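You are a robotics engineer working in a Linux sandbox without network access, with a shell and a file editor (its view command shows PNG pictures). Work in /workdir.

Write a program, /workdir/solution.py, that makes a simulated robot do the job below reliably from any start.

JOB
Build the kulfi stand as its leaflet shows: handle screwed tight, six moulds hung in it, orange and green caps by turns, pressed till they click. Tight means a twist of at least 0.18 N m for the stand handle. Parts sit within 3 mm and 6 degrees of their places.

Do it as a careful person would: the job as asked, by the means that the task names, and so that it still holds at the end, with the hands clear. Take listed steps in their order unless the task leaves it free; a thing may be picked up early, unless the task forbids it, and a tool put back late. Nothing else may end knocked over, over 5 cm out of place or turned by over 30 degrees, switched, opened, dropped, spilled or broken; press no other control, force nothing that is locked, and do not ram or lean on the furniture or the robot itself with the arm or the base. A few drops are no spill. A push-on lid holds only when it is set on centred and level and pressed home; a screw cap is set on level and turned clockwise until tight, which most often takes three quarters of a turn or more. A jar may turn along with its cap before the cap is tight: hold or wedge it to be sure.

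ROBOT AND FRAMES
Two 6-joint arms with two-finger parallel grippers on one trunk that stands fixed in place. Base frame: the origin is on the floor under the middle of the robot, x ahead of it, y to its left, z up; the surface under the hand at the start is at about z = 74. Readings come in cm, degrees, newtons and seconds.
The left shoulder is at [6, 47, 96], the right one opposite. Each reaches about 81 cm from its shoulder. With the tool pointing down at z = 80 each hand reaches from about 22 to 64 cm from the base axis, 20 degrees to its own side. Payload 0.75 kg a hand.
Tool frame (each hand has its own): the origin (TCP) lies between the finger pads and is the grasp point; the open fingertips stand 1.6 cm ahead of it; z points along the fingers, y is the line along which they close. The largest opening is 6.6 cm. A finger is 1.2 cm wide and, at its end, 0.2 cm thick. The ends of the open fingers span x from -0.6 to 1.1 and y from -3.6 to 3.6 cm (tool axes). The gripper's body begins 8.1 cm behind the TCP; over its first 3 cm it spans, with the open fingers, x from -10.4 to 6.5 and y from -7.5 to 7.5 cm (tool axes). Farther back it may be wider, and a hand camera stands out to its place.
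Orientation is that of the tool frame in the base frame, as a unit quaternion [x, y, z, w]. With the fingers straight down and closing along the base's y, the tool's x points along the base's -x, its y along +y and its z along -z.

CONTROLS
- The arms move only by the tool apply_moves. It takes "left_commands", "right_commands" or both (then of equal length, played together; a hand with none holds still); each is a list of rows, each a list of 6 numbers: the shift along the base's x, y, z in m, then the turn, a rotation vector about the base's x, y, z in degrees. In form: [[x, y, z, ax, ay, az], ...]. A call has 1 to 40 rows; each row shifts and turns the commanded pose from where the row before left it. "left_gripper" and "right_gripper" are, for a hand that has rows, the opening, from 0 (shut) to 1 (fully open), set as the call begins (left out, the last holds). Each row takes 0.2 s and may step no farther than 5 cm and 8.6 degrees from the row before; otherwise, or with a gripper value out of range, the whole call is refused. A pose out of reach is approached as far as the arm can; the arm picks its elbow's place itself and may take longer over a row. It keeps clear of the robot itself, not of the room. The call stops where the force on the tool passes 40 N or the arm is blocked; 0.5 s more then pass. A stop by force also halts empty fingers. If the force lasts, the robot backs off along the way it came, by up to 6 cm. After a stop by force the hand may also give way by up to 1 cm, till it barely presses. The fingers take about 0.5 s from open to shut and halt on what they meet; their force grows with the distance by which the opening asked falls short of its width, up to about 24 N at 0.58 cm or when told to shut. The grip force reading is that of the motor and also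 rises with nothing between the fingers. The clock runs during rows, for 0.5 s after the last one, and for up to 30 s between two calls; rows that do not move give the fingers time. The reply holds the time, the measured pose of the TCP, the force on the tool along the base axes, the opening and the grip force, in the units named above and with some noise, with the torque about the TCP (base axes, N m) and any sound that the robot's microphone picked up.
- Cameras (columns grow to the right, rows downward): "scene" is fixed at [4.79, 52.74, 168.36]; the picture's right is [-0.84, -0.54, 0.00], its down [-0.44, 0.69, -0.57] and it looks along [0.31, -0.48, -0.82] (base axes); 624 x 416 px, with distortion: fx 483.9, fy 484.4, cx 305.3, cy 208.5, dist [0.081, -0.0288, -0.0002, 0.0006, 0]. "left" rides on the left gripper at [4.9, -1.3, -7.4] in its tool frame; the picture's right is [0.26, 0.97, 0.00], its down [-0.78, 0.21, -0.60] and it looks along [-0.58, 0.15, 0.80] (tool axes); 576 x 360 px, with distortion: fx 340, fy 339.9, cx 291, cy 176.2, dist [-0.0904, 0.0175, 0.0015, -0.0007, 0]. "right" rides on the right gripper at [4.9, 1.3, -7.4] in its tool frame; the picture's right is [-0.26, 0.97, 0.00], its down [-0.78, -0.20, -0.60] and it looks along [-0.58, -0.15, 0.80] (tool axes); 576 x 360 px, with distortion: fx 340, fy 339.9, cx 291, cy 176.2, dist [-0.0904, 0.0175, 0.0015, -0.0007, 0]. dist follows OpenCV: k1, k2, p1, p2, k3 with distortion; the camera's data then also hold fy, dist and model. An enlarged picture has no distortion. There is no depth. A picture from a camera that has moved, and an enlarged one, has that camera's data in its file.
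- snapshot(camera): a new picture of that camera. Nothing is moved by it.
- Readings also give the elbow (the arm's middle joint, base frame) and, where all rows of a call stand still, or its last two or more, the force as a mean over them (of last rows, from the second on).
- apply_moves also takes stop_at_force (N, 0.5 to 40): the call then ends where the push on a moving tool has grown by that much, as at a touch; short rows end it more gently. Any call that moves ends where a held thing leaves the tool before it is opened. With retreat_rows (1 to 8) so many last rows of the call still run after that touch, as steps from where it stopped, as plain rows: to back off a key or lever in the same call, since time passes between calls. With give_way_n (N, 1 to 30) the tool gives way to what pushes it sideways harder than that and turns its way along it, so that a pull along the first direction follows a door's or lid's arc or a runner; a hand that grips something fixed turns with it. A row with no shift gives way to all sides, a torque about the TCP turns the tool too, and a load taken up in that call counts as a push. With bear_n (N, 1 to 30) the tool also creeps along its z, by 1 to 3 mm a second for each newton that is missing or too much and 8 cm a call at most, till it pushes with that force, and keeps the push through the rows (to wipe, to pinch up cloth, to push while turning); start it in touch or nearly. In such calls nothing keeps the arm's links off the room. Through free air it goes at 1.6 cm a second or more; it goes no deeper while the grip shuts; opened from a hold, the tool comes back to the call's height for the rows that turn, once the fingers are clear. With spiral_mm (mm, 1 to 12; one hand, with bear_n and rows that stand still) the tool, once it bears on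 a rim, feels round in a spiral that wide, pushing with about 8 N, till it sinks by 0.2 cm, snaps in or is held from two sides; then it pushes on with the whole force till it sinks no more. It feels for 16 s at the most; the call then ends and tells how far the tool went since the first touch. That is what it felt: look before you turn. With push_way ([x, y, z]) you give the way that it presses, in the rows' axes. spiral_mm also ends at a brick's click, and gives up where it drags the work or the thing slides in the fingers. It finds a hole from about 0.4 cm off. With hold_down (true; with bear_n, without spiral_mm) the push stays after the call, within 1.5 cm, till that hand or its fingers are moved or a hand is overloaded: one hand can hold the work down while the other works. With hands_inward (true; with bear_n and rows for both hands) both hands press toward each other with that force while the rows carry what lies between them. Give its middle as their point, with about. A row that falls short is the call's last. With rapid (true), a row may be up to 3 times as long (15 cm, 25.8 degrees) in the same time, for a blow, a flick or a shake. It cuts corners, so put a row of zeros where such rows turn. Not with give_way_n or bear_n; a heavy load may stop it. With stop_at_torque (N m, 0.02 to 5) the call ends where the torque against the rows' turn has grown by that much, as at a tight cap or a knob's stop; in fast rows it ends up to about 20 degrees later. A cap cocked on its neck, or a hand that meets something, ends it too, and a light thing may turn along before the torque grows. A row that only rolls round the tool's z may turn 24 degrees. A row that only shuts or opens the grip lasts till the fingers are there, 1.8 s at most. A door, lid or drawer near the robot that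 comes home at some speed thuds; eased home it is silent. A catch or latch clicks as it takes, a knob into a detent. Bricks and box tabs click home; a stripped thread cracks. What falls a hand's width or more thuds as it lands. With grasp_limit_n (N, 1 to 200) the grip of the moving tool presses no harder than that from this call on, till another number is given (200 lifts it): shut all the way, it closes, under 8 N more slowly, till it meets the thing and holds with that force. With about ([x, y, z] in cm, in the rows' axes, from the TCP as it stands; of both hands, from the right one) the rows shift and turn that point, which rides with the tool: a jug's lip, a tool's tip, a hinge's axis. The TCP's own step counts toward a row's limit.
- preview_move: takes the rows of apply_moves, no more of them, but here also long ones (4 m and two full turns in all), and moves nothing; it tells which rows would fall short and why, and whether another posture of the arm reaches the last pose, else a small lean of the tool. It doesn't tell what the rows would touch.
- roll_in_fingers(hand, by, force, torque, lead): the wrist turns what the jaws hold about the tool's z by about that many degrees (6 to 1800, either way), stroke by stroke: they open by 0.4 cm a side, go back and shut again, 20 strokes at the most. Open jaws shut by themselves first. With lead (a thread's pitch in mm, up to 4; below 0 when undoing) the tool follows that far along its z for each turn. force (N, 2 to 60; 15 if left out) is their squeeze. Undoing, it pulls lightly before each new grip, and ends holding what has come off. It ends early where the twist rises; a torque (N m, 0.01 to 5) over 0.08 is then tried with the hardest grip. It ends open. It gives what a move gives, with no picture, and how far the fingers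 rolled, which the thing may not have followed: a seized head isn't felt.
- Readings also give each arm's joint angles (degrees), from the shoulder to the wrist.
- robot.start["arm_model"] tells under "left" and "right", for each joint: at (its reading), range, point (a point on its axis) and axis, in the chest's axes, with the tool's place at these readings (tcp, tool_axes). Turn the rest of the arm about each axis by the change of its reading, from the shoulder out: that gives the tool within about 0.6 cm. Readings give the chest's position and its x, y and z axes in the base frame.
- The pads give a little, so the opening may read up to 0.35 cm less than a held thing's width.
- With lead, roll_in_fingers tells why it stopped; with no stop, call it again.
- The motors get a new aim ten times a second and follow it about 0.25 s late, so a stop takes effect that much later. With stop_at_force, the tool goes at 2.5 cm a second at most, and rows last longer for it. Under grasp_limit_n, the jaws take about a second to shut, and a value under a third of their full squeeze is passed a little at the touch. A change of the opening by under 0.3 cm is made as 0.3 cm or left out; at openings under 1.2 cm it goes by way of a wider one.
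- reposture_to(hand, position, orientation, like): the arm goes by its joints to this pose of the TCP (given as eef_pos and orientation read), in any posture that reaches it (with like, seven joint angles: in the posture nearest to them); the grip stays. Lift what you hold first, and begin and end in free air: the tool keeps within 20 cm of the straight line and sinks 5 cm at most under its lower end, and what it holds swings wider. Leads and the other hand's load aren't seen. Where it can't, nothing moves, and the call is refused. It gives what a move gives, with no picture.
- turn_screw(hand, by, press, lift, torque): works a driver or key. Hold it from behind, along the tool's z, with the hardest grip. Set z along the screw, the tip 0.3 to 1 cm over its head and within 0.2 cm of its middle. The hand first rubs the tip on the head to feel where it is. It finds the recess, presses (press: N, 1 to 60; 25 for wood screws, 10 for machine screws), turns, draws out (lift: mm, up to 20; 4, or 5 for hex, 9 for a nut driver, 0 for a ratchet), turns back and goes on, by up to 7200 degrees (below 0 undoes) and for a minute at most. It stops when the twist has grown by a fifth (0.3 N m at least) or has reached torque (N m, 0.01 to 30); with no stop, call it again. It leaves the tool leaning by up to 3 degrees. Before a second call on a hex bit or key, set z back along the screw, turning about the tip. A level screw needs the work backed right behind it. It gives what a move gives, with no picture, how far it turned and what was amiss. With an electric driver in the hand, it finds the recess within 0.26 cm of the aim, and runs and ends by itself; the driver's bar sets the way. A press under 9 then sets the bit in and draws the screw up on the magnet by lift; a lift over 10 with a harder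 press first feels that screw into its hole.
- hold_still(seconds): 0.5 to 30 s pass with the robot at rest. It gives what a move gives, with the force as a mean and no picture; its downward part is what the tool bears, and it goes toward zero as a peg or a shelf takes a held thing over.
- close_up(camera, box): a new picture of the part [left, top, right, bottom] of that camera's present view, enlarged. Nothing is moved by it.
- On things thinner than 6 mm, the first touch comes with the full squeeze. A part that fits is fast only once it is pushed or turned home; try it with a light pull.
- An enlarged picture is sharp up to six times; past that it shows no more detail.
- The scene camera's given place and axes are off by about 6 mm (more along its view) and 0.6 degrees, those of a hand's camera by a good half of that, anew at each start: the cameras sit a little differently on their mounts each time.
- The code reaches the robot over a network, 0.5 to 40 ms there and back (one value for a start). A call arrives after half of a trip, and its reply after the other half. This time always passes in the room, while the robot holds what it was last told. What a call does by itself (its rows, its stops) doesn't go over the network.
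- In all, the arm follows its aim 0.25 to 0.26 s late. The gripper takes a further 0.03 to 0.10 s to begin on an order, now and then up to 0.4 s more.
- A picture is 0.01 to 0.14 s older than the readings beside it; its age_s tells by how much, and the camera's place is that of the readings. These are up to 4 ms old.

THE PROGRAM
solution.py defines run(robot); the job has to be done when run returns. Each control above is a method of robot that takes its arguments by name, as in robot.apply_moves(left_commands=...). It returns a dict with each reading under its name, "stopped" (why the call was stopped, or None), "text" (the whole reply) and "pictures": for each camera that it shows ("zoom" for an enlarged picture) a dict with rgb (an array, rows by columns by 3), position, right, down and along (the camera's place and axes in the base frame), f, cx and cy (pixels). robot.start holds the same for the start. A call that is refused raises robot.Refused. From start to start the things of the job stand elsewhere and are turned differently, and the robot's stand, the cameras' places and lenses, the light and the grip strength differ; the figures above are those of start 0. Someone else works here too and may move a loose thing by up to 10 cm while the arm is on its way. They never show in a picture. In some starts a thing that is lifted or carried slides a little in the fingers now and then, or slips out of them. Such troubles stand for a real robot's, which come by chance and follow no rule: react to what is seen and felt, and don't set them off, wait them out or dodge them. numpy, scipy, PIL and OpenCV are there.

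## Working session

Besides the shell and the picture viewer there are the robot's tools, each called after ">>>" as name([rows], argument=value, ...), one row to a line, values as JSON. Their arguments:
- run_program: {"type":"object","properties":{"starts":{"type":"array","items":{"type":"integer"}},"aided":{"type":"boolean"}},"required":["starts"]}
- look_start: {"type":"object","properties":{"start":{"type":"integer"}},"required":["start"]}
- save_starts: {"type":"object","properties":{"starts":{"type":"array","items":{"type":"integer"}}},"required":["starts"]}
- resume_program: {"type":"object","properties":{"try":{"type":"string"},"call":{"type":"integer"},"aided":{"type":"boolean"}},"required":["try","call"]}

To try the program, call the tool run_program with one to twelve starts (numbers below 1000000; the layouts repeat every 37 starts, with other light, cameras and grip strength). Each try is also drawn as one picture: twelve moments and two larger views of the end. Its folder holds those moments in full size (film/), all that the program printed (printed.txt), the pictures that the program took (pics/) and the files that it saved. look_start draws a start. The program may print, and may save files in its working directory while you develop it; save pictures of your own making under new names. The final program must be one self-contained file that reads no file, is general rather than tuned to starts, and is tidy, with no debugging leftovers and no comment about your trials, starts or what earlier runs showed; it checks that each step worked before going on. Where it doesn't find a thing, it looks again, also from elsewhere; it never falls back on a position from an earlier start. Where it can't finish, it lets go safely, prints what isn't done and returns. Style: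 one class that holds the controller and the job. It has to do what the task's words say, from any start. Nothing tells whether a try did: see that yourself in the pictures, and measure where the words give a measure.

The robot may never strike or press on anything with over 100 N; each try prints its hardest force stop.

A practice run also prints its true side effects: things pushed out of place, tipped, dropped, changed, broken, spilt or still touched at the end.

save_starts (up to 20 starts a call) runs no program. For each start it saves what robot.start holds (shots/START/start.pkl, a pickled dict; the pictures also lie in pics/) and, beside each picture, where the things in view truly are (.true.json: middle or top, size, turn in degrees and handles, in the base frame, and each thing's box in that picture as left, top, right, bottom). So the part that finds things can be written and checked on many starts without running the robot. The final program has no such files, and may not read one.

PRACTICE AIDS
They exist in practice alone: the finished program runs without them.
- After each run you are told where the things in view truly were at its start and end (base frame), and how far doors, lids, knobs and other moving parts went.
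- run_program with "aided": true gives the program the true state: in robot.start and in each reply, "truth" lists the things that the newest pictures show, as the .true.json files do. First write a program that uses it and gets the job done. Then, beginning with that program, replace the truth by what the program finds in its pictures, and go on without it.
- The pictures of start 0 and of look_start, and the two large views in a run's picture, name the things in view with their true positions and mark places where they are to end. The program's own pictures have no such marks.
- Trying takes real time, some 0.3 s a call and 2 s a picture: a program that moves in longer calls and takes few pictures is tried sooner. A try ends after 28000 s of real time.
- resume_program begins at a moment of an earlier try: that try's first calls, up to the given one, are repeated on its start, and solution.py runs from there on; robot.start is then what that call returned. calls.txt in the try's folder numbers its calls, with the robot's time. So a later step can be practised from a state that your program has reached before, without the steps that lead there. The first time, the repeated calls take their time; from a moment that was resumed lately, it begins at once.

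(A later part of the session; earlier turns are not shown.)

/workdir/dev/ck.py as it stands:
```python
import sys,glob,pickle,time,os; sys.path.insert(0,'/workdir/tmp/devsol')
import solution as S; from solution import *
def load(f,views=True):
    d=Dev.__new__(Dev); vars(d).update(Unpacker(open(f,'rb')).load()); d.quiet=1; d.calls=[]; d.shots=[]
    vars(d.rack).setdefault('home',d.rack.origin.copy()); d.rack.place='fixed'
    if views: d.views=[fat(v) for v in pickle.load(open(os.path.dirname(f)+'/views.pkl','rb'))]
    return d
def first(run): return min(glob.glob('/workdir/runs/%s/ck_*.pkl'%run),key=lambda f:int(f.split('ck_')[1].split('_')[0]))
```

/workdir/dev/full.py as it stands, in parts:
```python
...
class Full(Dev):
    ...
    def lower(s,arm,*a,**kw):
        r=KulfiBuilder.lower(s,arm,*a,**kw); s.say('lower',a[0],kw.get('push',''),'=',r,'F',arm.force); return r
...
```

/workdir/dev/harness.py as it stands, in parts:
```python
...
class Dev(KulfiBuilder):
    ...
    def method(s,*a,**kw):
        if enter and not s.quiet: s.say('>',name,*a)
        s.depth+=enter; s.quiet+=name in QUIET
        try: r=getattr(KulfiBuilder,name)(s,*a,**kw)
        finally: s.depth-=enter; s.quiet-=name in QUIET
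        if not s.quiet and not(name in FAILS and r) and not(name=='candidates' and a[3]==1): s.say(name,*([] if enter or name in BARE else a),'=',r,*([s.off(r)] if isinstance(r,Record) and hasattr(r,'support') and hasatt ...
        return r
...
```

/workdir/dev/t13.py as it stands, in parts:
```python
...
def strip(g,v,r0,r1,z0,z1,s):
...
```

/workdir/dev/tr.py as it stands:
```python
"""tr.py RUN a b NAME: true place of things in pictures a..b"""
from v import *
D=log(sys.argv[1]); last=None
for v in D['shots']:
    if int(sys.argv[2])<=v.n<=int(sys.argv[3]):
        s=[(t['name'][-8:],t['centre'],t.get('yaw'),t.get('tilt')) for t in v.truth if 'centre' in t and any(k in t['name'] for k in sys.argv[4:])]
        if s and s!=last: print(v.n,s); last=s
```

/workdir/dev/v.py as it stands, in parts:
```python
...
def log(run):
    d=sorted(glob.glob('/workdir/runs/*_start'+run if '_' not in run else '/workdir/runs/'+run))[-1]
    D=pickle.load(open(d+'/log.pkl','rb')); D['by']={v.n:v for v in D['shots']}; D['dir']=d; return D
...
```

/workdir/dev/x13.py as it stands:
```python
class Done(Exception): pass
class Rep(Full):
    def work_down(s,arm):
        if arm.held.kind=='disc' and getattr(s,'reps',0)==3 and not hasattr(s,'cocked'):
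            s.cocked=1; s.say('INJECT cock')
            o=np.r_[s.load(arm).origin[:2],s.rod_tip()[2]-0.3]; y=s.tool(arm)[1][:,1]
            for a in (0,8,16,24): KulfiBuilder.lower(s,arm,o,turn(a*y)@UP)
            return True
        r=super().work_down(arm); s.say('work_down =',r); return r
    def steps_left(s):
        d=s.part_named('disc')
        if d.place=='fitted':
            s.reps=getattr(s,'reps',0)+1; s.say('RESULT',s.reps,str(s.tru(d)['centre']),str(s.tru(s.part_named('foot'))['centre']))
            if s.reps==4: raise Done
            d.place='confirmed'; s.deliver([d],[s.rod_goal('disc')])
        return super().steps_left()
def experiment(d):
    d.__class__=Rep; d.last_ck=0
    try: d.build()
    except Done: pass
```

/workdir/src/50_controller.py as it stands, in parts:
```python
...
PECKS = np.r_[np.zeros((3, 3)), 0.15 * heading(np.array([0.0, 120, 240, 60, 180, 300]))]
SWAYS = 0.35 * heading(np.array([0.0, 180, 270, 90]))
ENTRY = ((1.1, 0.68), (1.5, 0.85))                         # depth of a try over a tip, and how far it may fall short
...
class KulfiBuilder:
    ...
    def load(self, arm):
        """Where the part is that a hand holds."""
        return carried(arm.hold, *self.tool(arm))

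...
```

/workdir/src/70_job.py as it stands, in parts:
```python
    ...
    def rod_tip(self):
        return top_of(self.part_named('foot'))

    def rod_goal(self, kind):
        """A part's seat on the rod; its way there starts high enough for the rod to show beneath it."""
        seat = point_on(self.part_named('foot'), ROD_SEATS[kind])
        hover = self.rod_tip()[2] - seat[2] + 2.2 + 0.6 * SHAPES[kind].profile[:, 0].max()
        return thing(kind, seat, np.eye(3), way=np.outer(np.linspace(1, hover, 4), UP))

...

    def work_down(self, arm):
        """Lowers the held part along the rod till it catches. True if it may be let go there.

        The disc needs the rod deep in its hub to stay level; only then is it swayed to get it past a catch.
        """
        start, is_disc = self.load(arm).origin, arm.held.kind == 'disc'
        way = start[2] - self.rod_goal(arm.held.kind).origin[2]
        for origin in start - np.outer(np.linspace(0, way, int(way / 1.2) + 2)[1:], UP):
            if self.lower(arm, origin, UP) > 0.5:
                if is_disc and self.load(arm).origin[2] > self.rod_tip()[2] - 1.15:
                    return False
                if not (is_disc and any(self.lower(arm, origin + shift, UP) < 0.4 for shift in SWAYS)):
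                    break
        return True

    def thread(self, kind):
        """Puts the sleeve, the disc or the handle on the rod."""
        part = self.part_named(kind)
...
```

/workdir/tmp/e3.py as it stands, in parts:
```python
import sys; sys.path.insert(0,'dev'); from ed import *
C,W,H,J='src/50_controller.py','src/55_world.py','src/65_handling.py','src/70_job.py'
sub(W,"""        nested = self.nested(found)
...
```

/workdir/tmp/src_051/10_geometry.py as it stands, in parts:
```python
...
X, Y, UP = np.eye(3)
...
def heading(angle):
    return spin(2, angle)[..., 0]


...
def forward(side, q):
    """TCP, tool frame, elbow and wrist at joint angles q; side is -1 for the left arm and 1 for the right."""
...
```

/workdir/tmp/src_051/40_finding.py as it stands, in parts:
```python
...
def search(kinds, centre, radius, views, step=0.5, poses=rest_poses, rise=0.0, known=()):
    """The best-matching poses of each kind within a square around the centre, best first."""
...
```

>>> run_program(starts=[140,141,132,138,139,126,133,122], aided=true)

```text
start 140: the program ran to its end; ended at 791 s after 706 calls; force stops 0; side effects: none; picture: runs/052_start140/film.png
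truly, at the start (base frame, cm): kulfi stand foot middle [56.9, 3.9, 79.1], turned 18.0 degrees; black sleeve middle [48.1, 41.6, 77.7], turned 27.0 degrees; holed disc middle [66.6, -16.7, 75.8], turned 93.0 degrees; kulfi mould middle [42.6, 32.7, 79.1], turned 60.0 degrees; kulfi mould middle [60.0, 35.0, 79.5], turned 90.0 degrees; kulfi mould middle [68.0, 35.0, 79.5], turned 90.0 degrees; kulfi mould middle [52.0, 27.0, 79.5], turned 90.0 degrees; kulfi mould middle [60.0, 27.0, 79.5], turned 90.0 degrees; kulfi mould middle [65.7, 19.2, 79.1], turned -143.0 degrees; stand handle middle [38.5, 16.0, 75.3], turned -119.0 degrees; orange cap middle [40.7, -14.9, 75.6], turned -151.0 degrees; green cap middle [42.3, -32.8, 75.6], turned 90.0 degrees; orange cap middle [37.7, -23.0, 75.4], turned 25.0 degrees; green cap middle [51.3, -11.1, 75.3], turned 100.0 degrees; orange cap middle [46.3, -25.1, 75.6], turned -173.0 degrees; green cap middle [49.8, -37.1, 75.6], turned -59.0 degrees
truly, at the end (base frame, cm): kulfi stand foot middle [43.5, 11.3, 79.1], turned -3.0 degrees; holed disc middle [43.5, 11.3, 82.0], turned 118.0 degrees; kulfi mould middle [42.6, 33.1, 79.1], turned 60.0 degrees; kulfi mould middle [60.1, 35.2, 79.5], turned 89.0 degrees; kulfi mould middle [68.1, 35.1, 79.5], turned 89.0 degrees; kulfi mould middle [52.0, 27.3, 79.5], turned 89.0 degrees; kulfi mould middle [60.0, 27.2, 79.5], turned 89.0 degrees; kulfi mould middle [65.6, 19.3, 79.1], turned -144.0 degrees; stand handle middle [40.2, -4.2, 75.3], turned -129.0 degrees; orange cap middle [40.7, -14.9, 75.6], turned -151.0 degrees; green cap middle [42.3, -32.8, 75.6], turned 90.0 degrees; orange cap middle [37.7, -23.0, 75.4], turned 25.0 degrees; green cap middle [51.3,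 -11.1, 75.3], turned 100.0 degrees; orange cap middle [46.3, -25.1, 75.6], turned -173.0 degrees; green cap middle [49.8, -37.1, 75.6], turned -59.0 degrees; mould board middle [55.5, 31.3, 77.4], turned -91.0 degrees

start 141: the program ran to its end; ended at 1368 s after 1329 calls; force stops 0; side effects: none; picture: runs/052_start141/film.png
truly, at the start (base frame, cm): kulfi stand foot middle [42.8, -11.2, 79.1], turned -14.0 degrees; black sleeve middle [35.1, 20.8, 77.7], turned -171.0 degrees; holed disc middle [53.7, -32.7, 75.8], turned 78.0 degrees; kulfi mould middle [40.7, 24.0, 79.1], turned 75.0 degrees; kulfi mould middle [48.1, 26.3, 79.1], turned -170.0 degrees; kulfi mould middle [57.4, 26.8, 79.1], turned -123.0 degrees; kulfi mould middle [40.4, 9.6, 79.5], turned 93.0 degrees; kulfi mould middle [48.4, 10.0, 79.5], turned 93.0 degrees; kulfi mould middle [62.4, 13.8, 78.3], turned -120.0 degrees; stand handle middle [34.5, 5.0, 76.1], turned 76.0 degrees; orange cap middle [28.5, -28.2, 75.3], turned -2.0 degrees; green cap middle [29.4, -51.8, 75.4], turned 78.0 degrees; orange cap middle [32.3, -40.0, 75.6], turned 90.0 degrees; green cap middle [39.5, -32.2, 75.6], turned 90.0 degrees; orange cap middle [39.5, -40.0, 75.6], turned 90.0 degrees; green cap middle [39.5, -47.8, 75.6], turned 90.0 degrees
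truly, at the end (base frame, cm): kulfi stand foot middle [34.2, -9.7, 79.1], turned -14.0 degrees; black sleeve middle [34.1, -9.7, 78.1], turned 138.0 degrees; holed disc middle [34.1, -9.7, 82.0], turned 96.0 degrees; kulfi mould middle [40.7, 24.0, 79.1], turned 75.0 degrees; kulfi mould middle [48.1, 26.3, 79.1], turned -170.0 degrees; kulfi mould middle [57.4, 26.8, 79.1], turned -123.0 degrees; kulfi mould middle [40.4, 9.6, 79.5], turned 93.0 degrees; kulfi mould middle [48.4, 10.0, 79.5], turned 93.0 degrees; kulfi mould middle [62.4, 13.8, 78.3], turned -120.0 degrees; stand handle middle [34.5, 5.0, 76.1], turned 76.0 degrees; orange cap middle [28.5, -28.2, 75.3], turned -2.0 degrees; green cap middle [29.4, -51.8, 75.4], turned 78.0 degrees; orange cap middle [32.3, -40.0, 75.6], turned 90.0 degrees; green cap middle [39.5, -32.2, 75.6], turned 90.0 degrees; orange cap middle [39.5, -40.0, 75.6], turned 90.0 degrees; green cap middle [39.5, -47.8, 75.6], turned 90.0 degrees

start 132: the program ran to its end; ended at 1056 s after 922 calls; force stops 0; side effects: none; picture: runs/052_start132/film.png
truly, at the start (base frame, cm): kulfi stand foot middle [50.5, -0.3, 79.1], turned -53.0 degrees; black sleeve middle [39.3, 32.7, 77.7], turned -76.0 degrees; holed disc middle [63.9, -34.7, 75.8], turned -165.0 degrees; kulfi mould middle [51.1, 40.3, 76.0], turned 177.0 degrees; kulfi mould middle [57.3, 40.0, 78.3], turned -165.0 degrees; kulfi mould middle [68.4, 36.2, 79.1], turned -70.0 degrees; kulfi mould middle [52.0, 22.0, 79.5], turned 90.0 degrees; kulfi mould middle [60.0, 22.0, 79.5], turned 90.0 degrees; kulfi mould middle [68.0, 22.0, 79.5], turned 90.0 degrees; stand handle middle [40.4, 18.8, 76.1], turned 75.0 degrees;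 orange cap middle [39.5, -23.5, 75.6], turned -96.0 degrees; green cap middle [42.1, -37.8, 75.6], turned 90.0 degrees; orange cap middle [39.0, -30.5, 75.6], turned 84.0 degrees; green cap middle [50.5, -16.2, 75.3], turned 48.0 degrees; orange cap middle [49.2, -30.0, 75.6], turned 90.0 degrees; green cap middle [49.3, -37.8, 75.6], turned 90.0 degrees
truly, at the end (base frame, cm): kulfi stand foot middle [42.5, -8.1, 79.1], turned -58.0 degrees; black sleeve middle [42.4, -8.2, 78.1], turned 75.0 degrees; holed disc middle [42.4, -8.1, 82.0], turned -135.0 degrees; kulfi mould middle [51.1, 40.3, 76.0], turned 176.0 degrees; kulfi mould middle [57.3, 40.0, 78.3], turned -165.0 degrees; kulfi mould middle [68.4, 36.2, 79.1], turned -70.0 degrees; kulfi mould middle [60.0, 22.0, 79.5], turned 90.0 degrees; kulfi mould middle [68.0, 22.0, 79.5], turned 90.0 degrees; stand handle middle [40.4, 18.8, 76.1], turned 75.0 degrees; orange cap middle [39.5, -23.5, 75.6], turned -96.0 degrees; green cap middle [42.1, -37.8, 75.6], turned 90.0 degrees; orange cap middle [39.0, -30.5, 75.6], turned 84.0 degrees; green cap middle [55.9, -20.0, 75.6], turned -62.0 degrees; orange cap middle [49.2, -30.0, 75.6], turned 90.0 degrees; green cap middle [49.3, -37.8, 75.6], turned 90.0 degrees; red tiffin tin middle [42.9, 55.2, 76.3], turned -90.0 degrees

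start 138: the program ran to its end; ended at 963 s after 875 calls; force stops 0; side effects: none; picture: runs/052_start138/film.png
truly, at the start (base frame, cm): kulfi stand foot middle [58.2, 9.8, 79.1], turned 35.0 degrees; black sleeve middle [68.9, 49.8, 76.9], turned 80.0 degrees; holed disc middle [58.0, -20.0, 75.8], turned -90.0 degrees; kulfi mould middle [45.8, 39.7, 79.5], turned 90.0 degrees; kulfi mould middle [53.8, 39.7, 79.5], turned 90.0 degrees; kulfi mould middle [70.1, 40.9, 76.0], turned -98.0 degrees; kulfi mould middle [50.1, 24.8, 79.1], turned -166.0 degrees; kulfi mould middle [53.8, 31.7, 79.5], turned 90.0 degrees; kulfi mould middle [62.3, 25.4, 79.1], turned 135.0 degrees; stand handle middle [40.0, 22.0, 75.7], turned -33.0 degrees; orange cap middle [37.1, -6.8, 75.4], turned 114.0 degrees; green cap middle [34.6, -30.3, 75.6], turned 114.0 degrees; orange cap middle [32.0, -16.0, 75.3], turned 57.0 degrees; green cap middle [50.6, -6.7, 75.4], turned 85.0 degrees; orange cap middle [44.5, -20.0, 75.6], turned 90.0 degrees; green cap middle [44.5, -27.8, 75.6], turned 90.0 degrees
truly, at the end (base frame, cm): kulfi stand foot middle [39.9, 11.4, 79.1], turned 72.0 degrees; black sleeve middle [40.0, 11.4, 78.1], turned 11.0 degrees; holed disc middle [39.9, 11.4, 82.0], turned -46.0 degrees; kulfi mould middle [45.8, 39.7, 79.5], turned 90.0 degrees; kulfi mould middle [53.8, 39.7, 79.5], turned 90.0 degrees; kulfi mould middle [70.1, 40.9, 76.0], turned -98.0 degrees; kulfi mould middle [50.1, 24.8, 79.1], turned -166.0 degrees; kulfi mould middle [53.8, 31.7, 79.5], turned 90.0 degrees; kulfi mould middle [62.3, 25.4, 79.1], turned 135.0 degrees; stand handle middle [40.5, 23.0, 75.7], turned 56.0 degrees; orange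 cap middle [37.1, -6.8, 75.4], turned 114.0 degrees; green cap middle [34.6, -30.3, 75.6], turned 114.0 degrees; orange cap middle [32.0, -16.0, 75.3], turned 57.0 degrees; green cap middle [50.6, -6.7, 75.4], turned 85.0 degrees; orange cap middle [44.5, -20.0, 75.6], turned 90.0 degrees; green cap middle [44.5, -27.8, 75.6], turned 90.0 degrees

start 139: the program ran to its end; ended at 893 s after 723 calls; force stops 0; side effects: none; picture: runs/052_start139/film.png
truly, at the start (base frame, cm): kulfi stand foot middle [38.7, 5.2, 79.1], turned -39.0 degrees; black sleeve middle [39.4, 24.8, 77.7], turned -173.0 degrees; holed disc middle [56.3, -17.8, 75.8], turned 3.0 degrees; kulfi mould middle [44.7, 34.7, 79.5], turned 88.0 degrees; kulfi mould middle [55.3, 40.5, 79.1], turned -146.0 degrees; kulfi mould middle [63.0, 41.0, 79.1], turned -20.0 degrees; kulfi mould middle [44.4, 26.7, 79.5], turned 88.0 degrees; kulfi mould middle [52.4, 26.3, 79.5], turned 88.0 degrees; kulfi mould middle [60.4, 26.0, 79.5], turned 88.0 degrees; stand handle middle [32.4, 30.9, 75.9], turned -163.0 degrees; orange cap middle [28.6, -12.1, 75.3], turned 89.0 degrees; green cap middle [32.3, -32.8, 75.6], turned 90.0 degrees; orange cap middle [32.3, -25.0, 75.6], turned 90.0 degrees; green cap middle [40.5, -14.7, 75.6], turned 85.0 degrees; orange cap middle [39.5, -25.0, 75.6], turned 90.0 degrees; green cap middle [41.4, -35.3, 75.6], turned -112.0 degrees
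truly, at the end (base frame, cm): kulfi stand foot middle [33.9, 1.2, 79.1], turned -43.0 degrees; holed disc middle [33.9, 1.3, 82.0], turned 129.0 degrees; kulfi mould middle [44.7, 34.7, 79.5], turned 88.0 degrees; kulfi mould middle [55.3, 40.5, 79.1], turned -146.0 degrees; kulfi mould middle [63.0, 41.0, 79.1], turned -20.0 degrees; kulfi mould middle [44.4, 26.7, 79.5], turned 88.0 degrees; kulfi mould middle [52.4, 26.3, 79.5], turned 88.0 degrees; kulfi mould middle [60.4, 26.0, 79.5], turned 88.0 degrees; stand handle middle [32.4, 30.9, 75.9], turned -162.0 degrees; orange cap middle [28.6, -12.1, 75.3], turned 89.0 degrees; green cap middle [32.3, -32.8, 75.6], turned 90.0 degrees; orange cap middle [32.3, -25.0, 75.6], turned 90.0 degrees; green cap middle [40.5, -14.7, 75.6], turned 85.0 degrees; orange cap middle [39.5, -25.0, 75.6], turned 90.0 degrees; green cap middle [41.4, -35.3, 75.6], turned -112.0 degrees; cap board middle [45.5, -25.0, 74.4], turned -90.0 degrees

start 126: the program ran to its end; ended at 739 s after 689 calls; force stops 0; side effects: none; picture: runs/052_start126/film.png
truly, at the start (base frame, cm): kulfi stand foot middle [63.8, 5.8, 79.1], turned 102.0 degrees; black sleeve middle [41.2, 29.6, 77.7], turned 103.0 degrees; holed disc middle [64.8, -20.2, 75.8], turned -92.0 degrees; kulfi mould middle [53.4, 38.2, 79.5], turned 88.0 degrees; kulfi mould middle [61.2, 45.6, 79.1], turned -9.0 degrees; kulfi mould middle [70.5, 45.8, 79.1], turned -123.0 degrees; kulfi mould middle [53.2, 30.2, 79.5], turned 88.0 degrees; kulfi mould middle [61.2, 30.0, 79.5], turned 88.0 degrees; kulfi mould middle [69.2, 29.8, 79.5], turned 88.0 degrees; stand handle middle [47.4, 32.9, 76.1], turned 141.0 degrees; orange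 cap middle [39.9, -11.4, 75.4], turned 154.0 degrees; green cap middle [40.8, -29.6, 75.6], turned -107.0 degrees; orange cap middle [38.9, -19.2, 75.3], turned 78.0 degrees; green cap middle [51.8, -8.7, 75.6], turned -127.0 degrees; orange cap middle [51.3, -19.7, 75.6], turned 88.0 degrees; green cap middle [51.0, -27.5, 75.6], turned 88.0 degrees
truly, at the end (base frame, cm): kulfi stand foot middle [43.4, 12.2, 79.1], turned 96.0 degrees; black sleeve middle [43.4, 12.1, 78.1], turned 88.0 degrees; holed disc middle [43.5, 12.1, 82.0], turned -85.0 degrees; kulfi mould middle [53.4, 38.2, 79.5], turned 88.0 degrees; kulfi mould middle [61.2, 45.6, 79.1], turned -9.0 degrees; kulfi mould middle [70.5, 45.8, 79.1], turned -123.0 degrees; kulfi mould middle [53.2, 30.2, 79.5], turned 88.0 degrees; kulfi mould middle [61.2, 30.0, 79.5], turned 88.0 degrees; kulfi mould middle [69.2, 29.8, 79.5], turned 88.0 degrees; stand handle middle [47.3, 32.7, 76.1], turned -144.0 degrees; orange cap middle [39.9, -11.4, 75.4], turned 154.0 degrees; green cap middle [40.8, -29.6, 75.6], turned -107.0 degrees; orange cap middle [38.9, -19.2, 75.3], turned 78.0 degrees; green cap middle [51.8, -8.7, 75.6], turned -127.0 degrees; orange cap middle [51.3, -19.7, 75.6], turned 88.0 degrees; green cap middle [51.0, -27.5, 75.6], turned 88.0 degrees

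start 133: the program ran to its end; ended at 709 s after 604 calls; force stops 0; side effects: none; picture: runs/052_start133/film.png
truly, at the start (base frame, cm): kulfi stand foot middle [51.0, -0.5, 79.1], turned 21.0 degrees; black sleeve middle [44.5, 42.3, 77.7], turned -26.0 degrees; holed disc middle [54.5, -25.3, 75.8], turned -89.0 degrees; kulfi mould middle [42.0, 35.0, 79.5], turned 90.0 degrees; kulfi mould middle [50.0, 35.0, 79.5], turned 90.0 degrees; kulfi mould middle [58.0, 35.0, 79.5], turned 90.0 degrees; kulfi mould middle [42.0, 27.0, 79.5], turned 90.0 degrees; kulfi mould middle [43.8, 17.5, 78.3], turned 102.0 degrees; kulfi mould middle [57.8, 20.3, 79.1], turned -39.0 degrees; stand handle middle [27.2, 30.6, 75.7], turned -130.0 degrees; orange cap middle [29.0, -17.3, 75.4], turned -34.0 degrees; green cap middle [30.6, -32.7, 75.6], turned 75.0 degrees; orange cap middle [29.2, -25.2, 75.4], turned -86.0 degrees; green cap middle [40.8, -17.8, 75.6], turned 91.0 degrees; orange cap middle [41.0, -25.6, 75.6], turned 91.0 degrees; green cap middle [38.1, -34.7, 75.6], turned -161.0 degrees
truly, at the end (base frame, cm): kulfi stand foot middle [31.8, 3.5, 79.1], turned -1.0 degrees; holed disc middle [31.9, 3.5, 82.0], turned -16.0 degrees; kulfi mould middle [42.0, 35.0, 79.5], turned 90.0 degrees; kulfi mould middle [50.0, 35.0, 79.5], turned 90.0 degrees; kulfi mould middle [58.0, 35.0, 79.5], turned 90.0 degrees; kulfi mould middle [42.0, 27.0, 79.5], turned 90.0 degrees; kulfi mould middle [43.8, 17.5, 78.3], turned 102.0 degrees; kulfi mould middle [57.8, 20.3, 79.1], turned -39.0 degrees; stand handle middle [27.2, 30.6, 75.7], turned -130.0 degrees; orange cap middle [29.0, -17.3, 75.4], turned -34.0 degrees; green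 cap middle [30.6, -32.7, 75.6], turned 75.0 degrees; orange cap middle [29.2, -25.2, 75.4], turned -86.0 degrees; green cap middle [40.8, -17.8, 75.6], turned 91.0 degrees; orange cap middle [41.0, -25.6, 75.6], turned 91.0 degrees; green cap middle [38.1, -34.7, 75.6], turned -161.0 degrees; mould board middle [45.5, 31.0, 77.4], turned -90.0 degrees

start 122: the program ran to its end; ended at 777 s after 652 calls; force stops 0; side effects: none; picture: runs/052_start122/film.png
truly, at the start (base frame, cm): kulfi stand foot middle [51.1, -0.6, 79.1], turned 180.0 degrees; black sleeve middle [30.8, 17.7, 77.7], turned -98.0 degrees; holed disc middle [54.5, -19.5, 75.8], turned 176.0 degrees; kulfi mould middle [43.2, 34.0, 79.5], turned 94.0 degrees; kulfi mould middle [51.1, 34.5, 79.5], turned 94.0 degrees; kulfi mould middle [59.1, 35.0, 79.5], turned 94.0 degrees; kulfi mould middle [48.4, 13.5, 75.8], turned -120.0 degrees; kulfi mould middle [51.7, 26.5, 79.5], turned 94.0 degrees; kulfi mould middle [57.6, 19.6, 79.1], turned 19.0 degrees; stand handle middle [32.6, 28.2, 75.9], turned 99.0 degrees; orange cap middle [31.3, -11.5, 75.4], turned 14.0 degrees; green cap middle [32.3, -32.8, 75.6], turned 90.0 degrees; orange cap middle [32.3, -25.0, 75.6], turned 90.0 degrees; green cap middle [39.5, -17.2, 75.6], turned 90.0 degrees; orange cap middle [39.5, -25.0, 75.6], turned 90.0 degrees; green cap middle [43.8, -34.3, 75.6], turned 94.0 degrees
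truly, at the end (base frame, cm): kulfi stand foot middle [33.9, 2.3, 79.1], turned 168.0 degrees; black sleeve middle [33.9, 2.3, 78.1], turned -99.0 degrees; holed disc middle [33.9, 2.3, 82.0], turned -122.0 degrees; kulfi mould middle [43.2, 34.0, 79.5], turned 94.0 degrees; kulfi mould middle [51.2, 34.5, 79.5], turned 94.0 degrees; kulfi mould middle [48.2, 13.5, 75.8], turned -101.0 degrees; kulfi mould middle [51.7, 26.5, 79.5], turned 94.0 degrees; kulfi mould middle [57.5, 19.6, 79.1], turned 19.0 degrees; stand handle middle [32.6, 28.2, 75.9], turned 99.0 degrees; orange cap middle [31.3, -11.5, 75.4], turned 14.0 degrees; green cap middle [32.3, -32.8, 75.6], turned 90.0 degrees; orange cap middle [32.3, -25.0, 75.6], turned 90.0 degrees; green cap middle [39.5, -17.2, 75.6], turned 90.0 degrees; orange cap middle [39.5, -25.0, 75.6], turned 90.0 degrees; green cap middle [43.8, -34.3, 75.6], turned 94.0 degrees; mould board middle [46.9, 30.3, 77.4], turned -86.0 degrees
```

```bash
cd /workdir; cat > dev/t60.py <<'E'
import re,glob,sys
for f in sorted(glob.glob('/workdir/runs/%s_start*/printed.txt'%sys.argv[1])):
    on=False; out=[]; low=[]; tilt=0
    for l in open(f):
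        if '> thread disc' in l: on=True
        if '> thread handle' in l: break
        if not on: continue
        n=l[1:].split()[0] if l[0]=='[' else ''
        m=re.search(r'bring = visit\((\w)\w+ lean(\S+) tilt(\d+) az(\S+)',l)
        if m: out.append('|%s%s'%(m[1],m[2])); low=[]
        m=re.search(r'measure_hold = disc\[(.*?)\] t(\S+) .*tilt(\S+)',l)
        if m: tilt=m[3]
        m=re.search(r'lower \[(.*?)\] += (\S+)',l)
        if m: low.append(m[2])
        if 'sinks_over' in l: out.append('E' if 'True' in l else 'x' if not low or float(low[0])>.95 else 'l'); low=[]
        if 'work_down' in l: out.append('W%s%d'%('+' if 'True' in l else '-',len(low))); low=[]
        if 'check_seat = False' in l: out.append('cs!'+n)
        if 'RESULT' in l: out.append('OK@%s '%n)
        if 'INJECT' in l: out.append('COCK')
        if 'search_for' in l and '>' in l: out.append('S')
        if 'STOPPED' in l or 'HEARD' in l: out.append(l.strip()[:60])
    print(f.split('/')[3][-3:],' '.join(out))
E
python3 dev/t60.py 052
```

```text
122 |r0 l E W+4 OK@261  |l-0 |l-0 E W+2 OK@324  |l0 |l0 l |l-12 E W-1 [414 480s] STOPPED apply_moves stopped in row 17 (left hand) |r-0 E W+2 OK@506  |l-0 |l-0 E COCK cs!568 |l20 E W+5 OK@652 
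126 |r-50 l l l [268 299s]  STOPPED apply_moves stopped in row 9 (right hand |r-52 x l l l l [388 433s]  STOPPED apply_moves stopped in row 9 (right hand |r-59 |r-40 E W+4 OK@487  |l0 |l0 E W+2 OK@544  |l-0 |l-0 E W+5 OK@609  |l0 |l0 x E COCK OK@689 
132 |r-11 E W+6 OK@294  |r-0 |r-0 l x l l x l x l l |r-10 E W+6 OK@533  |r-0 |r-0 l |r-16 E W+3 OK@630  |r-0 |r-0 x l x x l l x E COCK cs!843 OK@922 
133 |r0 E W+5 OK@252  |l0 |l0 E W+4 OK@316  |l0 |l0 E W+5 OK@383  |l0 |l0 E COCK cs!453 |l-38 |l-38 |r-30 E W+2 OK@604 
138 |r-30 x x x x x E W+6 OK@407  |l0 |l0 x x E W+5 OK@510  |l-0 |l-0 E W+5 OK@575  |l-0 |l-0 E COCK cs!640 [759 828s] STOPPED apply_moves stopped in row 12 (left hand) |l-7 |l-14 E W+5 OK@875 
139 |r-10 E W+5 OK@260  |l0 |l0 E W+2 OK@319  |l0 |l0 E W+5 OK@386  |l-0 |l-0 l x l x E COCK cs!530 |l40 E W+5 OK@723 
140 |r-49 l l l E W-1 |r-50 l l E W-1 |r-51 |r-40 E W+2 OK@473  |l-0 |l-0 E W+2 OK@532  |l-0 |l0 E W+6 OK@596  |l0 |l0 E COCK cs!656 OK@706 
141 |r0 E W+5 cs!291 cs!303 |r-0 l E W+6 cs!386 cs!399 |r-0 l E W+5 cs!474 cs!494 |r0 l x E W+5 cs!597 cs!609 |r-0 l E W+6 OK@690  |r-0 |r-0 E W+5 cs!758 cs!770 |r0 l E W+6 OK@853  |r-0 |r-0 E W+5 cs!920 cs!932 |r0 l x x x l x x E W+5 cs!1116 cs!1128 |r0 E W+2 OK@1180  |r-0 |r-0 E COCK cs!1242 |r-19 E W+4 OK@1329 
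```

```bash
cd /workdir && W=110 ./q 052 141 262 292 | grep "lower\|hold\|work"; W=110 ./q 052 141 365 385 | grep "lower"; cd dev; python3 tr.py 052_start141 270 700 disc foot | grep "83.6\]" | cut -c1-110; cd ..; grep -h STOPPED runs/052_start*/printed.txt | cut -c1-200; W=130 ./q 052 126 205 275 | grep -v "rate\|sinks\|_stand"
```

```text
[263 291s] lower [34.31 -11.37 83.42] = 0.10 F [-0.8 -1.4 2.2]
[265 292s] lower [34.31 -11.37 83.02] = 0.12 F [0.4 -1.2 2.2]
[266 292s] measure_hold = disc[34.28 -11.28 84.14] t0.9 s0.85 off[0.68 -0.88 0.24] tilt1
[268 293s] lower [34.28 -11.26 82.23] = 0.66 F [-1.8 -4.2 17.5]
[270 294s] lower [34.63 -11.26 82.23] = 0.66 F [-9.7 -9.6 7.7]
[272 296s] lower [33.93 -11.26 82.23] = 0.67 F [1.6 -1.4 14.9]
[274 297s] lower [34.28 -11.61 82.23] = 0.65 F [-2.5 0.9 13.5]
[276 298s] lower [34.28 -10.91 82.23] = 0.66 F [-9. -13.3 7.3]
[276 298s] work_down = True
[365 388s] lower [34.67 -11.21 82.27] = 0.57 F [-10.8 -12.3 6.4]
[367 389s] lower [33.97 -11.21 82.27] = 0.58 F [2.4 -3.6 15.6]
[369 390s] lower [34.32 -11.56 82.27] = 0.57 F [-3.5 -2.9 6.6]
[371 391s] lower [34.32 -10.86 82.27] = 0.58 F [-8.5 -14.5 7.1]
282 [('and foot', [33.6, -10.5, 79.1], -14.0, 0), ('led disc', [33.6, -10.4, 83.6], 106.0, 0)]
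377 [('and foot', [33.6, -10.5, 79.1], -14.0, 0), ('led disc', [33.6, -10.4, 83.6], 105.0, 0)]
465 [('and foot', [33.7, -10.4, 79.1], -14.0, 0), ('led disc', [33.7, -10.3, 83.6], 109.0, 0)]
588 [('and foot', [33.8, -10.2, 79.1], -14.0, 0), ('led disc', [33.8, -10.2, 83.6], 106.0, 0)]
[414 480s] STOPPED apply_moves stopped in row 17 (left hand): the force on the tool changed by as much as was asked; the commanded pose now lies on the row's line, as far along as the tool got
[268 299s]  STOPPED apply_moves stopped in row 9 (right hand): the arm was blocked; the commanded pose is now the measured one
[388 433s]  STOPPED apply_moves stopped in row 9 (right hand): the arm was blocked; the commanded pose is now the measured one
[759 828s] STOPPED apply_moves stopped in row 12 (left hand): the force on the tool changed by as much as was asked; the commanded pose now lies on the row's line, as far along as the tool got
[207 234s] measure_hold = disc[65.75 -19.39 80.58] t0.8 s0.81 off[0.75 0.81 0.28] tilt0
[210 239s] measure_hold = disc[43.96 13.3 92.76] t0.3 s0.79 off[0.06 0.6 -0.04] tilt1
[210 239s] bring = visit(right lean-50 tilt50 az-105 c0.74 o4.0)
[216 250s] measure_hold = disc[44.03 13.34 92.93] t0.2 s0.76 off[0.13 0.54 -0.07] tilt1
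[224 256s] lower [44.06 13.34 82.91] = 0.59 F [-7.7 -11.7 0.3]
[226 258s] lower [44.06 13.34 82.51] = 1.06 F [-2.9 -5.7 3.2]
[229 261s] measure_hold = disc[43.89 13.42 92.78] t1.3 s0.80 off[0.09 0.62 -0.02] tilt1
[235 268s] measure_hold = disc[43.98 13.38 92.73] t1.4 s0.80 off[0.18 0.58 -0.07] tilt1
[245 276s] lower [44.06 13.4 83.1] = 0.66 F [-3.1 -4.6 3.1]
[247 278s] lower [44.06 13.4 82.7] = 1.08 F [-4.6 -6.8 4.9]
[250 281s] measure_hold = disc[43.82 13.35 92.67] t0.7 s0.81 off[0.12 0.65 -0.03] tilt1
[256 288s] measure_hold = disc[43.94 13.27 92.57] t0.9 s0.79 off[0.14 0.57 -0.13] tilt1
[264 295s] lower [44.04 13.45 83.15] = 0.64 F [-0.1 -2.8 4.1]
[266 296s] lower [44.04 13.45 82.75] = 1.03 F [-4.6 -7.5 3.4]
[268 299s] STOPPED apply_moves stopped in row 9 (right hand): the arm was blocked; the commanded pose is now the measured one
[268 299s] glide right [43.98 13.06 94.01] * = False
[270 300s] measure_hold = disc[43.69 13.06 85.06] t4.0 s0.83 off[0.19 0.56 0.06] tilt4
[273 303s] resync left
```

```bash
cd /workdir && cat > tmp/e.py <<'E'
import sys; sys.path.insert(0,'dev'); from ed import *
method('src/70_job.py','work_down','''    def work_down(self, arm):
        """Lowers the held part along the rod till it catches. True if it may be let go there.

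        The disc needs the rod deep in its hub to stay level; only then is it swayed to get it past a catch.
        """
        start, is_disc = self.load(arm).origin, arm.held.kind == 'disc'
        way = start[2] - self.rod_goal(arm.held.kind).origin[2]
        for origin in start - np.outer(np.linspace(0, way, int(way / 1.2) + 2)[1:], UP):
            if self.lower(arm, origin, UP) > 0.5:
                caught = self.load(arm).origin
                if is_disc and caught[2] > self.rod_tip()[2] - 1.15:
                    return False
                for shift in SWAYS if is_disc else ():
                    self.lower(arm, caught + shift - 0.1 * UP, UP, 0.2)
                break
        return True
''')
sub('src/50_controller.py',"SWAYS = 0.35 * heading(np.array([0.0, 180, 270, 90]))","SWAYS = np.r_[0.3 * heading(np.array([0.0, 180, 270, 90])), np.zeros((1, 3))]")
E
python3 tmp/e.py; sed -i "s/getattr(s,'reps',0)==3 and/getattr(s,'reps',0)==99 and/; s/if s.reps==4: raise/if s.reps==5 or s.n>650: raise/; s/    try: d.build()/    try: d.restore(); d.assemble()/" dev/x13.py; python3 dev/build.py dev/full.py dev/x13.py; ls runs/052_start141 | grep disc | head -3
```

```text
ck_1122_disc.pkl
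ck_1248_disc.pkl
ck_221_disc.pkl
```

>>> resume_program(try="048_start139", call=197, aided=true)

```text
start 139: the program ran to its end; ended at 582 s after 357 calls; force stops 0; side effects: none; picture: runs/053_start139/film.png
truly, at the start (base frame, cm): kulfi stand foot middle [38.7, 5.2, 79.1], turned -39.0 degrees; black sleeve middle [39.4, 24.8, 77.7], turned -173.0 degrees; holed disc middle [56.3, -17.8, 75.8], turned 3.0 degrees; kulfi mould middle [44.7, 34.7, 79.5], turned 88.0 degrees; kulfi mould middle [55.3, 40.5, 79.1], turned -146.0 degrees; kulfi mould middle [63.0, 41.0, 79.1], turned -20.0 degrees; kulfi mould middle [44.4, 26.7, 79.5], turned 88.0 degrees; kulfi mould middle [52.4, 26.3, 79.5], turned 88.0 degrees; kulfi mould middle [60.4, 26.0, 79.5], turned 88.0 degrees; stand handle middle [32.4, 30.9, 75.9], turned -163.0 degrees; orange cap middle [28.6, -12.1, 75.3], turned 89.0 degrees; green cap middle [32.3, -32.8, 75.6], turned 90.0 degrees; orange cap middle [32.3, -25.0, 75.6], turned 90.0 degrees; green cap middle [40.5, -14.7, 75.6], turned 85.0 degrees; orange cap middle [39.5, -25.0, 75.6], turned 90.0 degrees; green cap middle [41.4, -35.3, 75.6], turned -112.0 degrees
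truly, at the end (base frame, cm): kulfi stand foot middle [33.3, 1.4, 79.1], turned -45.0 degrees; black sleeve middle [33.3, 1.3, 78.1], turned 48.0 degrees; holed disc middle [33.3, 1.4, 82.0], turned 45.0 degrees; kulfi mould middle [44.7, 34.7, 79.5], turned 88.0 degrees; kulfi mould middle [55.3, 40.5, 79.1], turned -146.0 degrees; kulfi mould middle [63.0, 41.0, 79.1], turned -20.0 degrees; kulfi mould middle [44.4, 26.7, 79.5], turned 88.0 degrees; kulfi mould middle [52.4, 26.3, 79.5], turned 88.0 degrees; kulfi mould middle [60.4, 26.0, 79.5], turned 88.0 degrees; stand handle middle [32.4, 30.9, 75.9], turned -161.0 degrees; orange cap middle [28.6, -12.1, 75.3], turned 89.0 degrees; green cap middle [32.3, -32.8, 75.6], turned 90.0 degrees; orange cap middle [32.3, -25.0, 75.6], turned 90.0 degrees; green cap middle [40.5, -14.7, 75.6], turned 85.0 degrees; orange cap middle [39.5, -25.0, 75.6], turned 90.0 degrees; green cap middle [41.4, -35.3, 75.6], turned -112.0 degrees
```

>>> resume_program(try="052_start141", call=221, aided=true)

```text
start 141: the program ran to its end; ended at 709 s after 479 calls; force stops 0; side effects: none; picture: runs/054_start141/film.png
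truly, at the start (base frame, cm): kulfi stand foot middle [42.8, -11.2, 79.1], turned -14.0 degrees; black sleeve middle [35.1, 20.8, 77.7], turned -171.0 degrees; holed disc middle [53.7, -32.7, 75.8], turned 78.0 degrees; kulfi mould middle [40.7, 24.0, 79.1], turned 75.0 degrees; kulfi mould middle [48.1, 26.3, 79.1], turned -170.0 degrees; kulfi mould middle [57.4, 26.8, 79.1], turned -123.0 degrees; kulfi mould middle [40.4, 9.6, 79.5], turned 93.0 degrees; kulfi mould middle [48.4, 10.0, 79.5], turned 93.0 degrees; kulfi mould middle [62.4, 13.8, 78.3], turned -120.0 degrees; stand handle middle [34.5, 5.0, 76.1], turned 76.0 degrees; orange cap middle [28.5, -28.2, 75.3], turned -2.0 degrees; green cap middle [29.4, -51.8, 75.4], turned 78.0 degrees; orange cap middle [32.3, -40.0, 75.6], turned 90.0 degrees; green cap middle [39.5, -32.2, 75.6], turned 90.0 degrees; orange cap middle [39.5, -40.0, 75.6], turned 90.0 degrees; green cap middle [39.5, -47.8, 75.6], turned 90.0 degrees
truly, at the end (base frame, cm): kulfi stand foot middle [33.6, -10.4, 79.1], turned -14.0 degrees; black sleeve middle [33.6, -10.4, 78.1], turned 138.0 degrees; holed disc middle [33.6, -10.3, 82.0], turned 106.0 degrees; kulfi mould middle [40.7, 24.0, 79.1], turned 75.0 degrees; kulfi mould middle [48.1, 26.3, 79.1], turned -170.0 degrees; kulfi mould middle [57.4, 26.8, 79.1], turned -123.0 degrees; kulfi mould middle [40.4, 9.6, 79.5], turned 93.0 degrees; kulfi mould middle [48.4, 10.0, 79.5], turned 93.0 degrees; kulfi mould middle [62.4, 13.8, 78.3], turned -120.0 degrees; stand handle middle [34.5, 5.0, 76.1], turned 76.0 degrees; orange cap middle [28.5, -28.2, 75.3], turned -2.0 degrees; green cap middle [29.4, -51.8, 75.4], turned 78.0 degrees; orange cap middle [32.3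, -40.0, 75.6], turned 90.0 degrees; green cap middle [39.5, -32.2, 75.6], turned 90.0 degrees; orange cap middle [39.5, -40.0, 75.6], turned 90.0 degrees; green cap middle [39.5, -47.8, 75.6], turned 90.0 degrees
```

```bash
cd /workdir; python3 dev/t60.py 053; python3 dev/t60.py 054;  W=110 ./q 054 141 262 400 | grep "lower" | head -24
```

```text
139 |r-10 E W+6 OK@260  |l0 |l0 l E W+6 OK@355  |l-0 |l0 E W+6 OK@426  |l0 |l0 E W+6 OK@492  |l0 |l0 E W+2 OK@554 
141 |r-0 l l E W+6 OK@325  |r0 |r0 E W+6 cs!391 cs!404 |r0 E W+7 cs!470 cs!482 |r-0 E W+6 cs!545 cs!563 |r-0 E W+6 cs!630 cs!642 |r0 E W+2 OK@700 
[276 307s] lower [34.24 -11.38 83.46] = 0.56 F [-1. -1.7 10.8]
[278 308s] lower [34.24 -11.38 83.06] = 0.95 F [-2.4 -3.9 17.2]
[295 325s] lower [34.26 -11.37 83.45] = 0.16 F [0. 0.5 0.1]
[297 326s] lower [34.26 -11.37 83.05] = 0.16 F [-0.7 0.9 1.4]
[300 328s] lower [34.29 -11.28 82.28] = 0.56 F [-4.7 -3.5 12.6]
[302 329s] lower [34.61 -11.28 82.74] = 0.12 F [-11.3 -8.7 0.3]
[304 330s] lower [34.01 -11.28 82.74] = 0.28 F [5.4 4.6 -3.9]
[306 331s] lower [34.31 -11.58 82.74] = 0.16 F [1.1 2.3 -3.6]
[308 332s] lower [34.31 -10.98 82.74] = 0.21 F [-4.3 -9.5 0.8]
[310 334s] lower [34.31 -11.28 82.74] = 0.21 F [-2.7 -4.5 -0.1]
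[361 385s] lower [34.33 -11.34 83.46] = 0.05 F [0.4 0.2 0.8]
[363 386s] lower [34.33 -11.34 83.06] = 0.07 F [0.6 1.3 0.4]
[366 387s] lower [34.33 -11.28 82.24] = 0.63 F [-0.8 -2.5 14.5]
[368 388s] lower [34.6 -11.18 82.77] = 0.11 F [-7.9 -9.2 0.3]
[370 389s] lower [34. -11.18 82.77] = 0.12 F [5.6 2.3 -0.9]
[372 390s] lower [34.3 -11.48 82.77] = 0.10 F [4.5 5. -2.4]
[374 392s] lower [34.3 -10.88 82.77] = 0.11 F [-7.2 -11.9 1.4]
[376 393s] lower [34.3 -11.18 82.77] = 0.08 F [1.5 0.2 8.1]
```

```bash
cd /workdir/dev && python3 - <<'E'
from v import *
import ck
run='054_start141'; D=log(run); C={c['n']:c for c in D['calls']}
E=[a.errors for a in ck.load(ck.first('052_start141')).arms]
def fw(q):
    t,F=forward(1,q+E[1][:6])[:2]; return t+E[1][6:9],F
import re
for m in re.finditer(r'\[(\d+) \d+s\] +sinks_over = True',open(D['dir']+'/printed.txt').read()):
    n=int(m[1]); v=D['by'][n]; k,o,f,_=[m for m in v.model if m[3]=='held'][0]; t,F=fw(C[n]['qs'][1]); h=(o-t)@F
    tr={t['name'][-4:]:t['centre'] for t in v.truth if t['name'][-4:] in('disc','foot')}
    out=[]
    for m in range(n+1,n+15):
        if C[m]['control']=='apply_moves': t,F=fw(C[m]['qs'][1]); out.append('(%.2f %.2f %.2f)'%tuple(t+F@h-o))
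    w=min((v for v in D['shots'] if v.n>n+17),key=lambda v:v.n)
    print(n,tr,' '.join(out),[t['centre'] for t in w.truth if t['name'][-4:] in('disc','foot')])
E
```

```text
298 {'foot': [33.6, -10.5, 79.1], 'disc': [33.6, -10.5, 84.0]} (0.02 -0.01 -0.37) (0.04 0.03 -0.35) (-0.13 0.01 -0.19) (-0.03 -0.07 -0.31) (-0.04 0.06 -0.26) (-0.04 0.06 -0.26) (0.11 0.17 -0.26) [[33.6, -10.5, 79.1], [33.6, -10.4, 82.0]]
364 {'foot': [33.6, -10.5, 79.1], 'disc': [33.7, -10.4, 83.9]} (-0.03 0.10 -0.26) (-0.04 0.10 -0.25) (-0.05 0.10 -0.24) (-0.03 -0.00 -0.26) (0.00 0.11 -0.25) (0.01 0.11 -0.28) (-0.07 0.28 -0.24) [[33.6, -10.4, 79.1], [33.6, -10.4, 83.6]]
441 {'foot': [33.6, -10.4, 79.1], 'disc': [33.7, -10.4, 84.2]} (0.02 -0.02 -0.58) (0.13 0.14 -0.78) (0.09 0.10 -0.79) (0.00 0.12 -0.66) (0.01 -0.01 -0.77) (0.08 0.11 -0.64) (0.10 0.13 -0.79) [[33.6, -10.4, 79.1], [33.6, -10.4, 83.6]]
518 {'foot': [33.6, -10.4, 79.1], 'disc': [33.7, -10.4, 83.9]} (0.01 0.04 -0.31) (0.00 0.05 -0.31) (-0.09 0.06 -0.28) (-0.06 -0.07 -0.25) (-0.01 0.07 -0.17) (-0.04 0.09 -0.28) (0.03 0.17 -0.30) [[33.6, -10.4, 79.1], [33.6, -10.3, 83.6]]
602 {'foot': [33.6, -10.4, 79.1], 'disc': [33.7, -10.4, 83.9]} (-0.00 0.05 -0.28) (-0.01 0.03 -0.29) (-0.11 -0.04 -0.32) (-0.07 -0.08 -0.17) (-0.01 0.05 -0.17) (-0.06 0.08 -0.26) (0.05 0.19 -0.27) [[33.6, -10.4, 79.1], [33.7, -10.3, 83.6]]
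681 {'foot': [33.6, -10.4, 79.1], 'disc': [33.6, -10.4, 83.7]} (0.03 0.02 -0.68) (-0.00 0.06 -1.46) (-0.03 0.20 -1.49) (0.18 0.14 0.40) (0.09 0.07 6.11) (0.09 0.08 6.11) (-8.23 -5.07 12.69) [[33.6, -10.4, 79.1], [33.6, -10.3, 82.0]]
```

```bash
cd /workdir && python3 - <<'E'
import sys; sys.path.insert(0,'dev'); from ed import *
sub('src/50_controller.py',"SWAYS = np.r_[0.3 * heading(np.array([0.0, 180, 270, 90])), np.zeros((1, 3))]","SWAYS = np.r_[0.6 * heading(np.array([0.0, 180, 300, 120, 240, 60])), np.zeros((1, 3))]")
sub('src/70_job.py',"caught + shift - 0.1 * UP, UP, 0.2)","caught + shift - 0.25 * UP, UP, 0.2)")
E
python3 dev/build.py dev/full.py dev/x13.py
```

```text
(no output)
```

>>> resume_program(try="052_start141", call=221, aided=true)

```text
start 141: the program ran to its end; ended at 642 s after 395 calls; force stops 0; side effects: none; picture: runs/055_start141/film.png
truly, at the start (base frame, cm): kulfi stand foot middle [42.8, -11.2, 79.1], turned -14.0 degrees; black sleeve middle [35.1, 20.8, 77.7], turned -171.0 degrees; holed disc middle [53.7, -32.7, 75.8], turned 78.0 degrees; kulfi mould middle [40.7, 24.0, 79.1], turned 75.0 degrees; kulfi mould middle [48.1, 26.3, 79.1], turned -170.0 degrees; kulfi mould middle [57.4, 26.8, 79.1], turned -123.0 degrees; kulfi mould middle [40.4, 9.6, 79.5], turned 93.0 degrees; kulfi mould middle [48.4, 10.0, 79.5], turned 93.0 degrees; kulfi mould middle [62.4, 13.8, 78.3], turned -120.0 degrees; stand handle middle [34.5, 5.0, 76.1], turned 76.0 degrees; orange cap middle [28.5, -28.2, 75.3], turned -2.0 degrees; green cap middle [29.4, -51.8, 75.4], turned 78.0 degrees; orange cap middle [32.3, -40.0, 75.6], turned 90.0 degrees; green cap middle [39.5, -32.2, 75.6], turned 90.0 degrees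; orange cap middle [39.5, -40.0, 75.6], turned 90.0 degrees; green cap middle [39.5, -47.8, 75.6], turned 90.0 degrees
truly, at the end (base frame, cm): kulfi stand foot middle [34.7, -9.3, 79.1], turned -13.0 degrees; black sleeve middle [34.6, -9.3, 78.1], turned 139.0 degrees; holed disc middle [34.7, -9.3, 82.0], turned 107.0 degrees; kulfi mould middle [40.7, 24.0, 79.1], turned 75.0 degrees; kulfi mould middle [48.1, 26.3, 79.1], turned -170.0 degrees; kulfi mould middle [57.4, 26.8, 79.1], turned -123.0 degrees; kulfi mould middle [40.4, 9.6, 79.5], turned 93.0 degrees; kulfi mould middle [48.4, 10.0, 79.5], turned 93.0 degrees; kulfi mould middle [62.4, 13.8, 78.3], turned -120.0 degrees; stand handle middle [34.5, 5.0, 76.1], turned 76.0 degrees; orange cap middle [28.5, -28.2, 75.3], turned -2.0 degrees; green cap middle [29.4, -51.8, 75.4], turned 78.0 degrees; orange cap middle [32.3, -40.0, 75.6], turned 90.0 degrees; green cap middle [39.5, -32.2, 75.6], turned 90.0 degrees; orange cap middle [39.5, -40.0, 75.6], turned 90.0 degrees; green cap middle [39.5, -47.8, 75.6], turned 90.0 degrees
```

>>> resume_program(try="048_start139", call=197, aided=true)

```text
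start 139: the program ran to its end; ended at 579 s after 348 calls; force stops 0; side effects: none; picture: runs/056_start139/film.png
truly, at the start (base frame, cm): kulfi stand foot middle [38.7, 5.2, 79.1], turned -39.0 degrees; black sleeve middle [39.4, 24.8, 77.7], turned -173.0 degrees; holed disc middle [56.3, -17.8, 75.8], turned 3.0 degrees; kulfi mould middle [44.7, 34.7, 79.5], turned 88.0 degrees; kulfi mould middle [55.3, 40.5, 79.1], turned -146.0 degrees; kulfi mould middle [63.0, 41.0, 79.1], turned -20.0 degrees; kulfi mould middle [44.4, 26.7, 79.5], turned 88.0 degrees; kulfi mould middle [52.4, 26.3, 79.5], turned 88.0 degrees; kulfi mould middle [60.4, 26.0, 79.5], turned 88.0 degrees; stand handle middle [32.4, 30.9, 75.9], turned -163.0 degrees; orange cap middle [28.6, -12.1, 75.3], turned 89.0 degrees; green cap middle [32.3, -32.8, 75.6], turned 90.0 degrees; orange cap middle [32.3, -25.0, 75.6], turned 90.0 degrees; green cap middle [40.5, -14.7, 75.6], turned 85.0 degrees; orange cap middle [39.5, -25.0, 75.6], turned 90.0 degrees; green cap middle [41.4, -35.3, 75.6], turned -112.0 degrees
truly, at the end (base frame, cm): kulfi stand foot middle [33.4, 1.2, 79.1], turned -46.0 degrees; black sleeve middle [33.4, 1.1, 78.1], turned 47.0 degrees; holed disc middle [33.4, 1.2, 82.0], turned 44.0 degrees; kulfi mould middle [44.7, 34.7, 79.5], turned 88.0 degrees; kulfi mould middle [55.3, 40.5, 79.1], turned -146.0 degrees; kulfi mould middle [63.0, 41.0, 79.1], turned -20.0 degrees; kulfi mould middle [44.4, 26.7, 79.5], turned 88.0 degrees; kulfi mould middle [52.4, 26.3, 79.5], turned 88.0 degrees; kulfi mould middle [60.4, 26.0, 79.5], turned 88.0 degrees; stand handle middle [32.4, 30.9, 75.9], turned -161.0 degrees; orange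 cap middle [28.6, -12.1, 75.3], turned 89.0 degrees; green cap middle [32.3, -32.8, 75.6], turned 90.0 degrees; orange cap middle [32.3, -25.0, 75.6], turned 90.0 degrees; green cap middle [40.5, -14.7, 75.6], turned 85.0 degrees; orange cap middle [39.5, -25.0, 75.6], turned 90.0 degrees; green cap middle [41.4, -35.3, 75.6], turned -112.0 degrees
```

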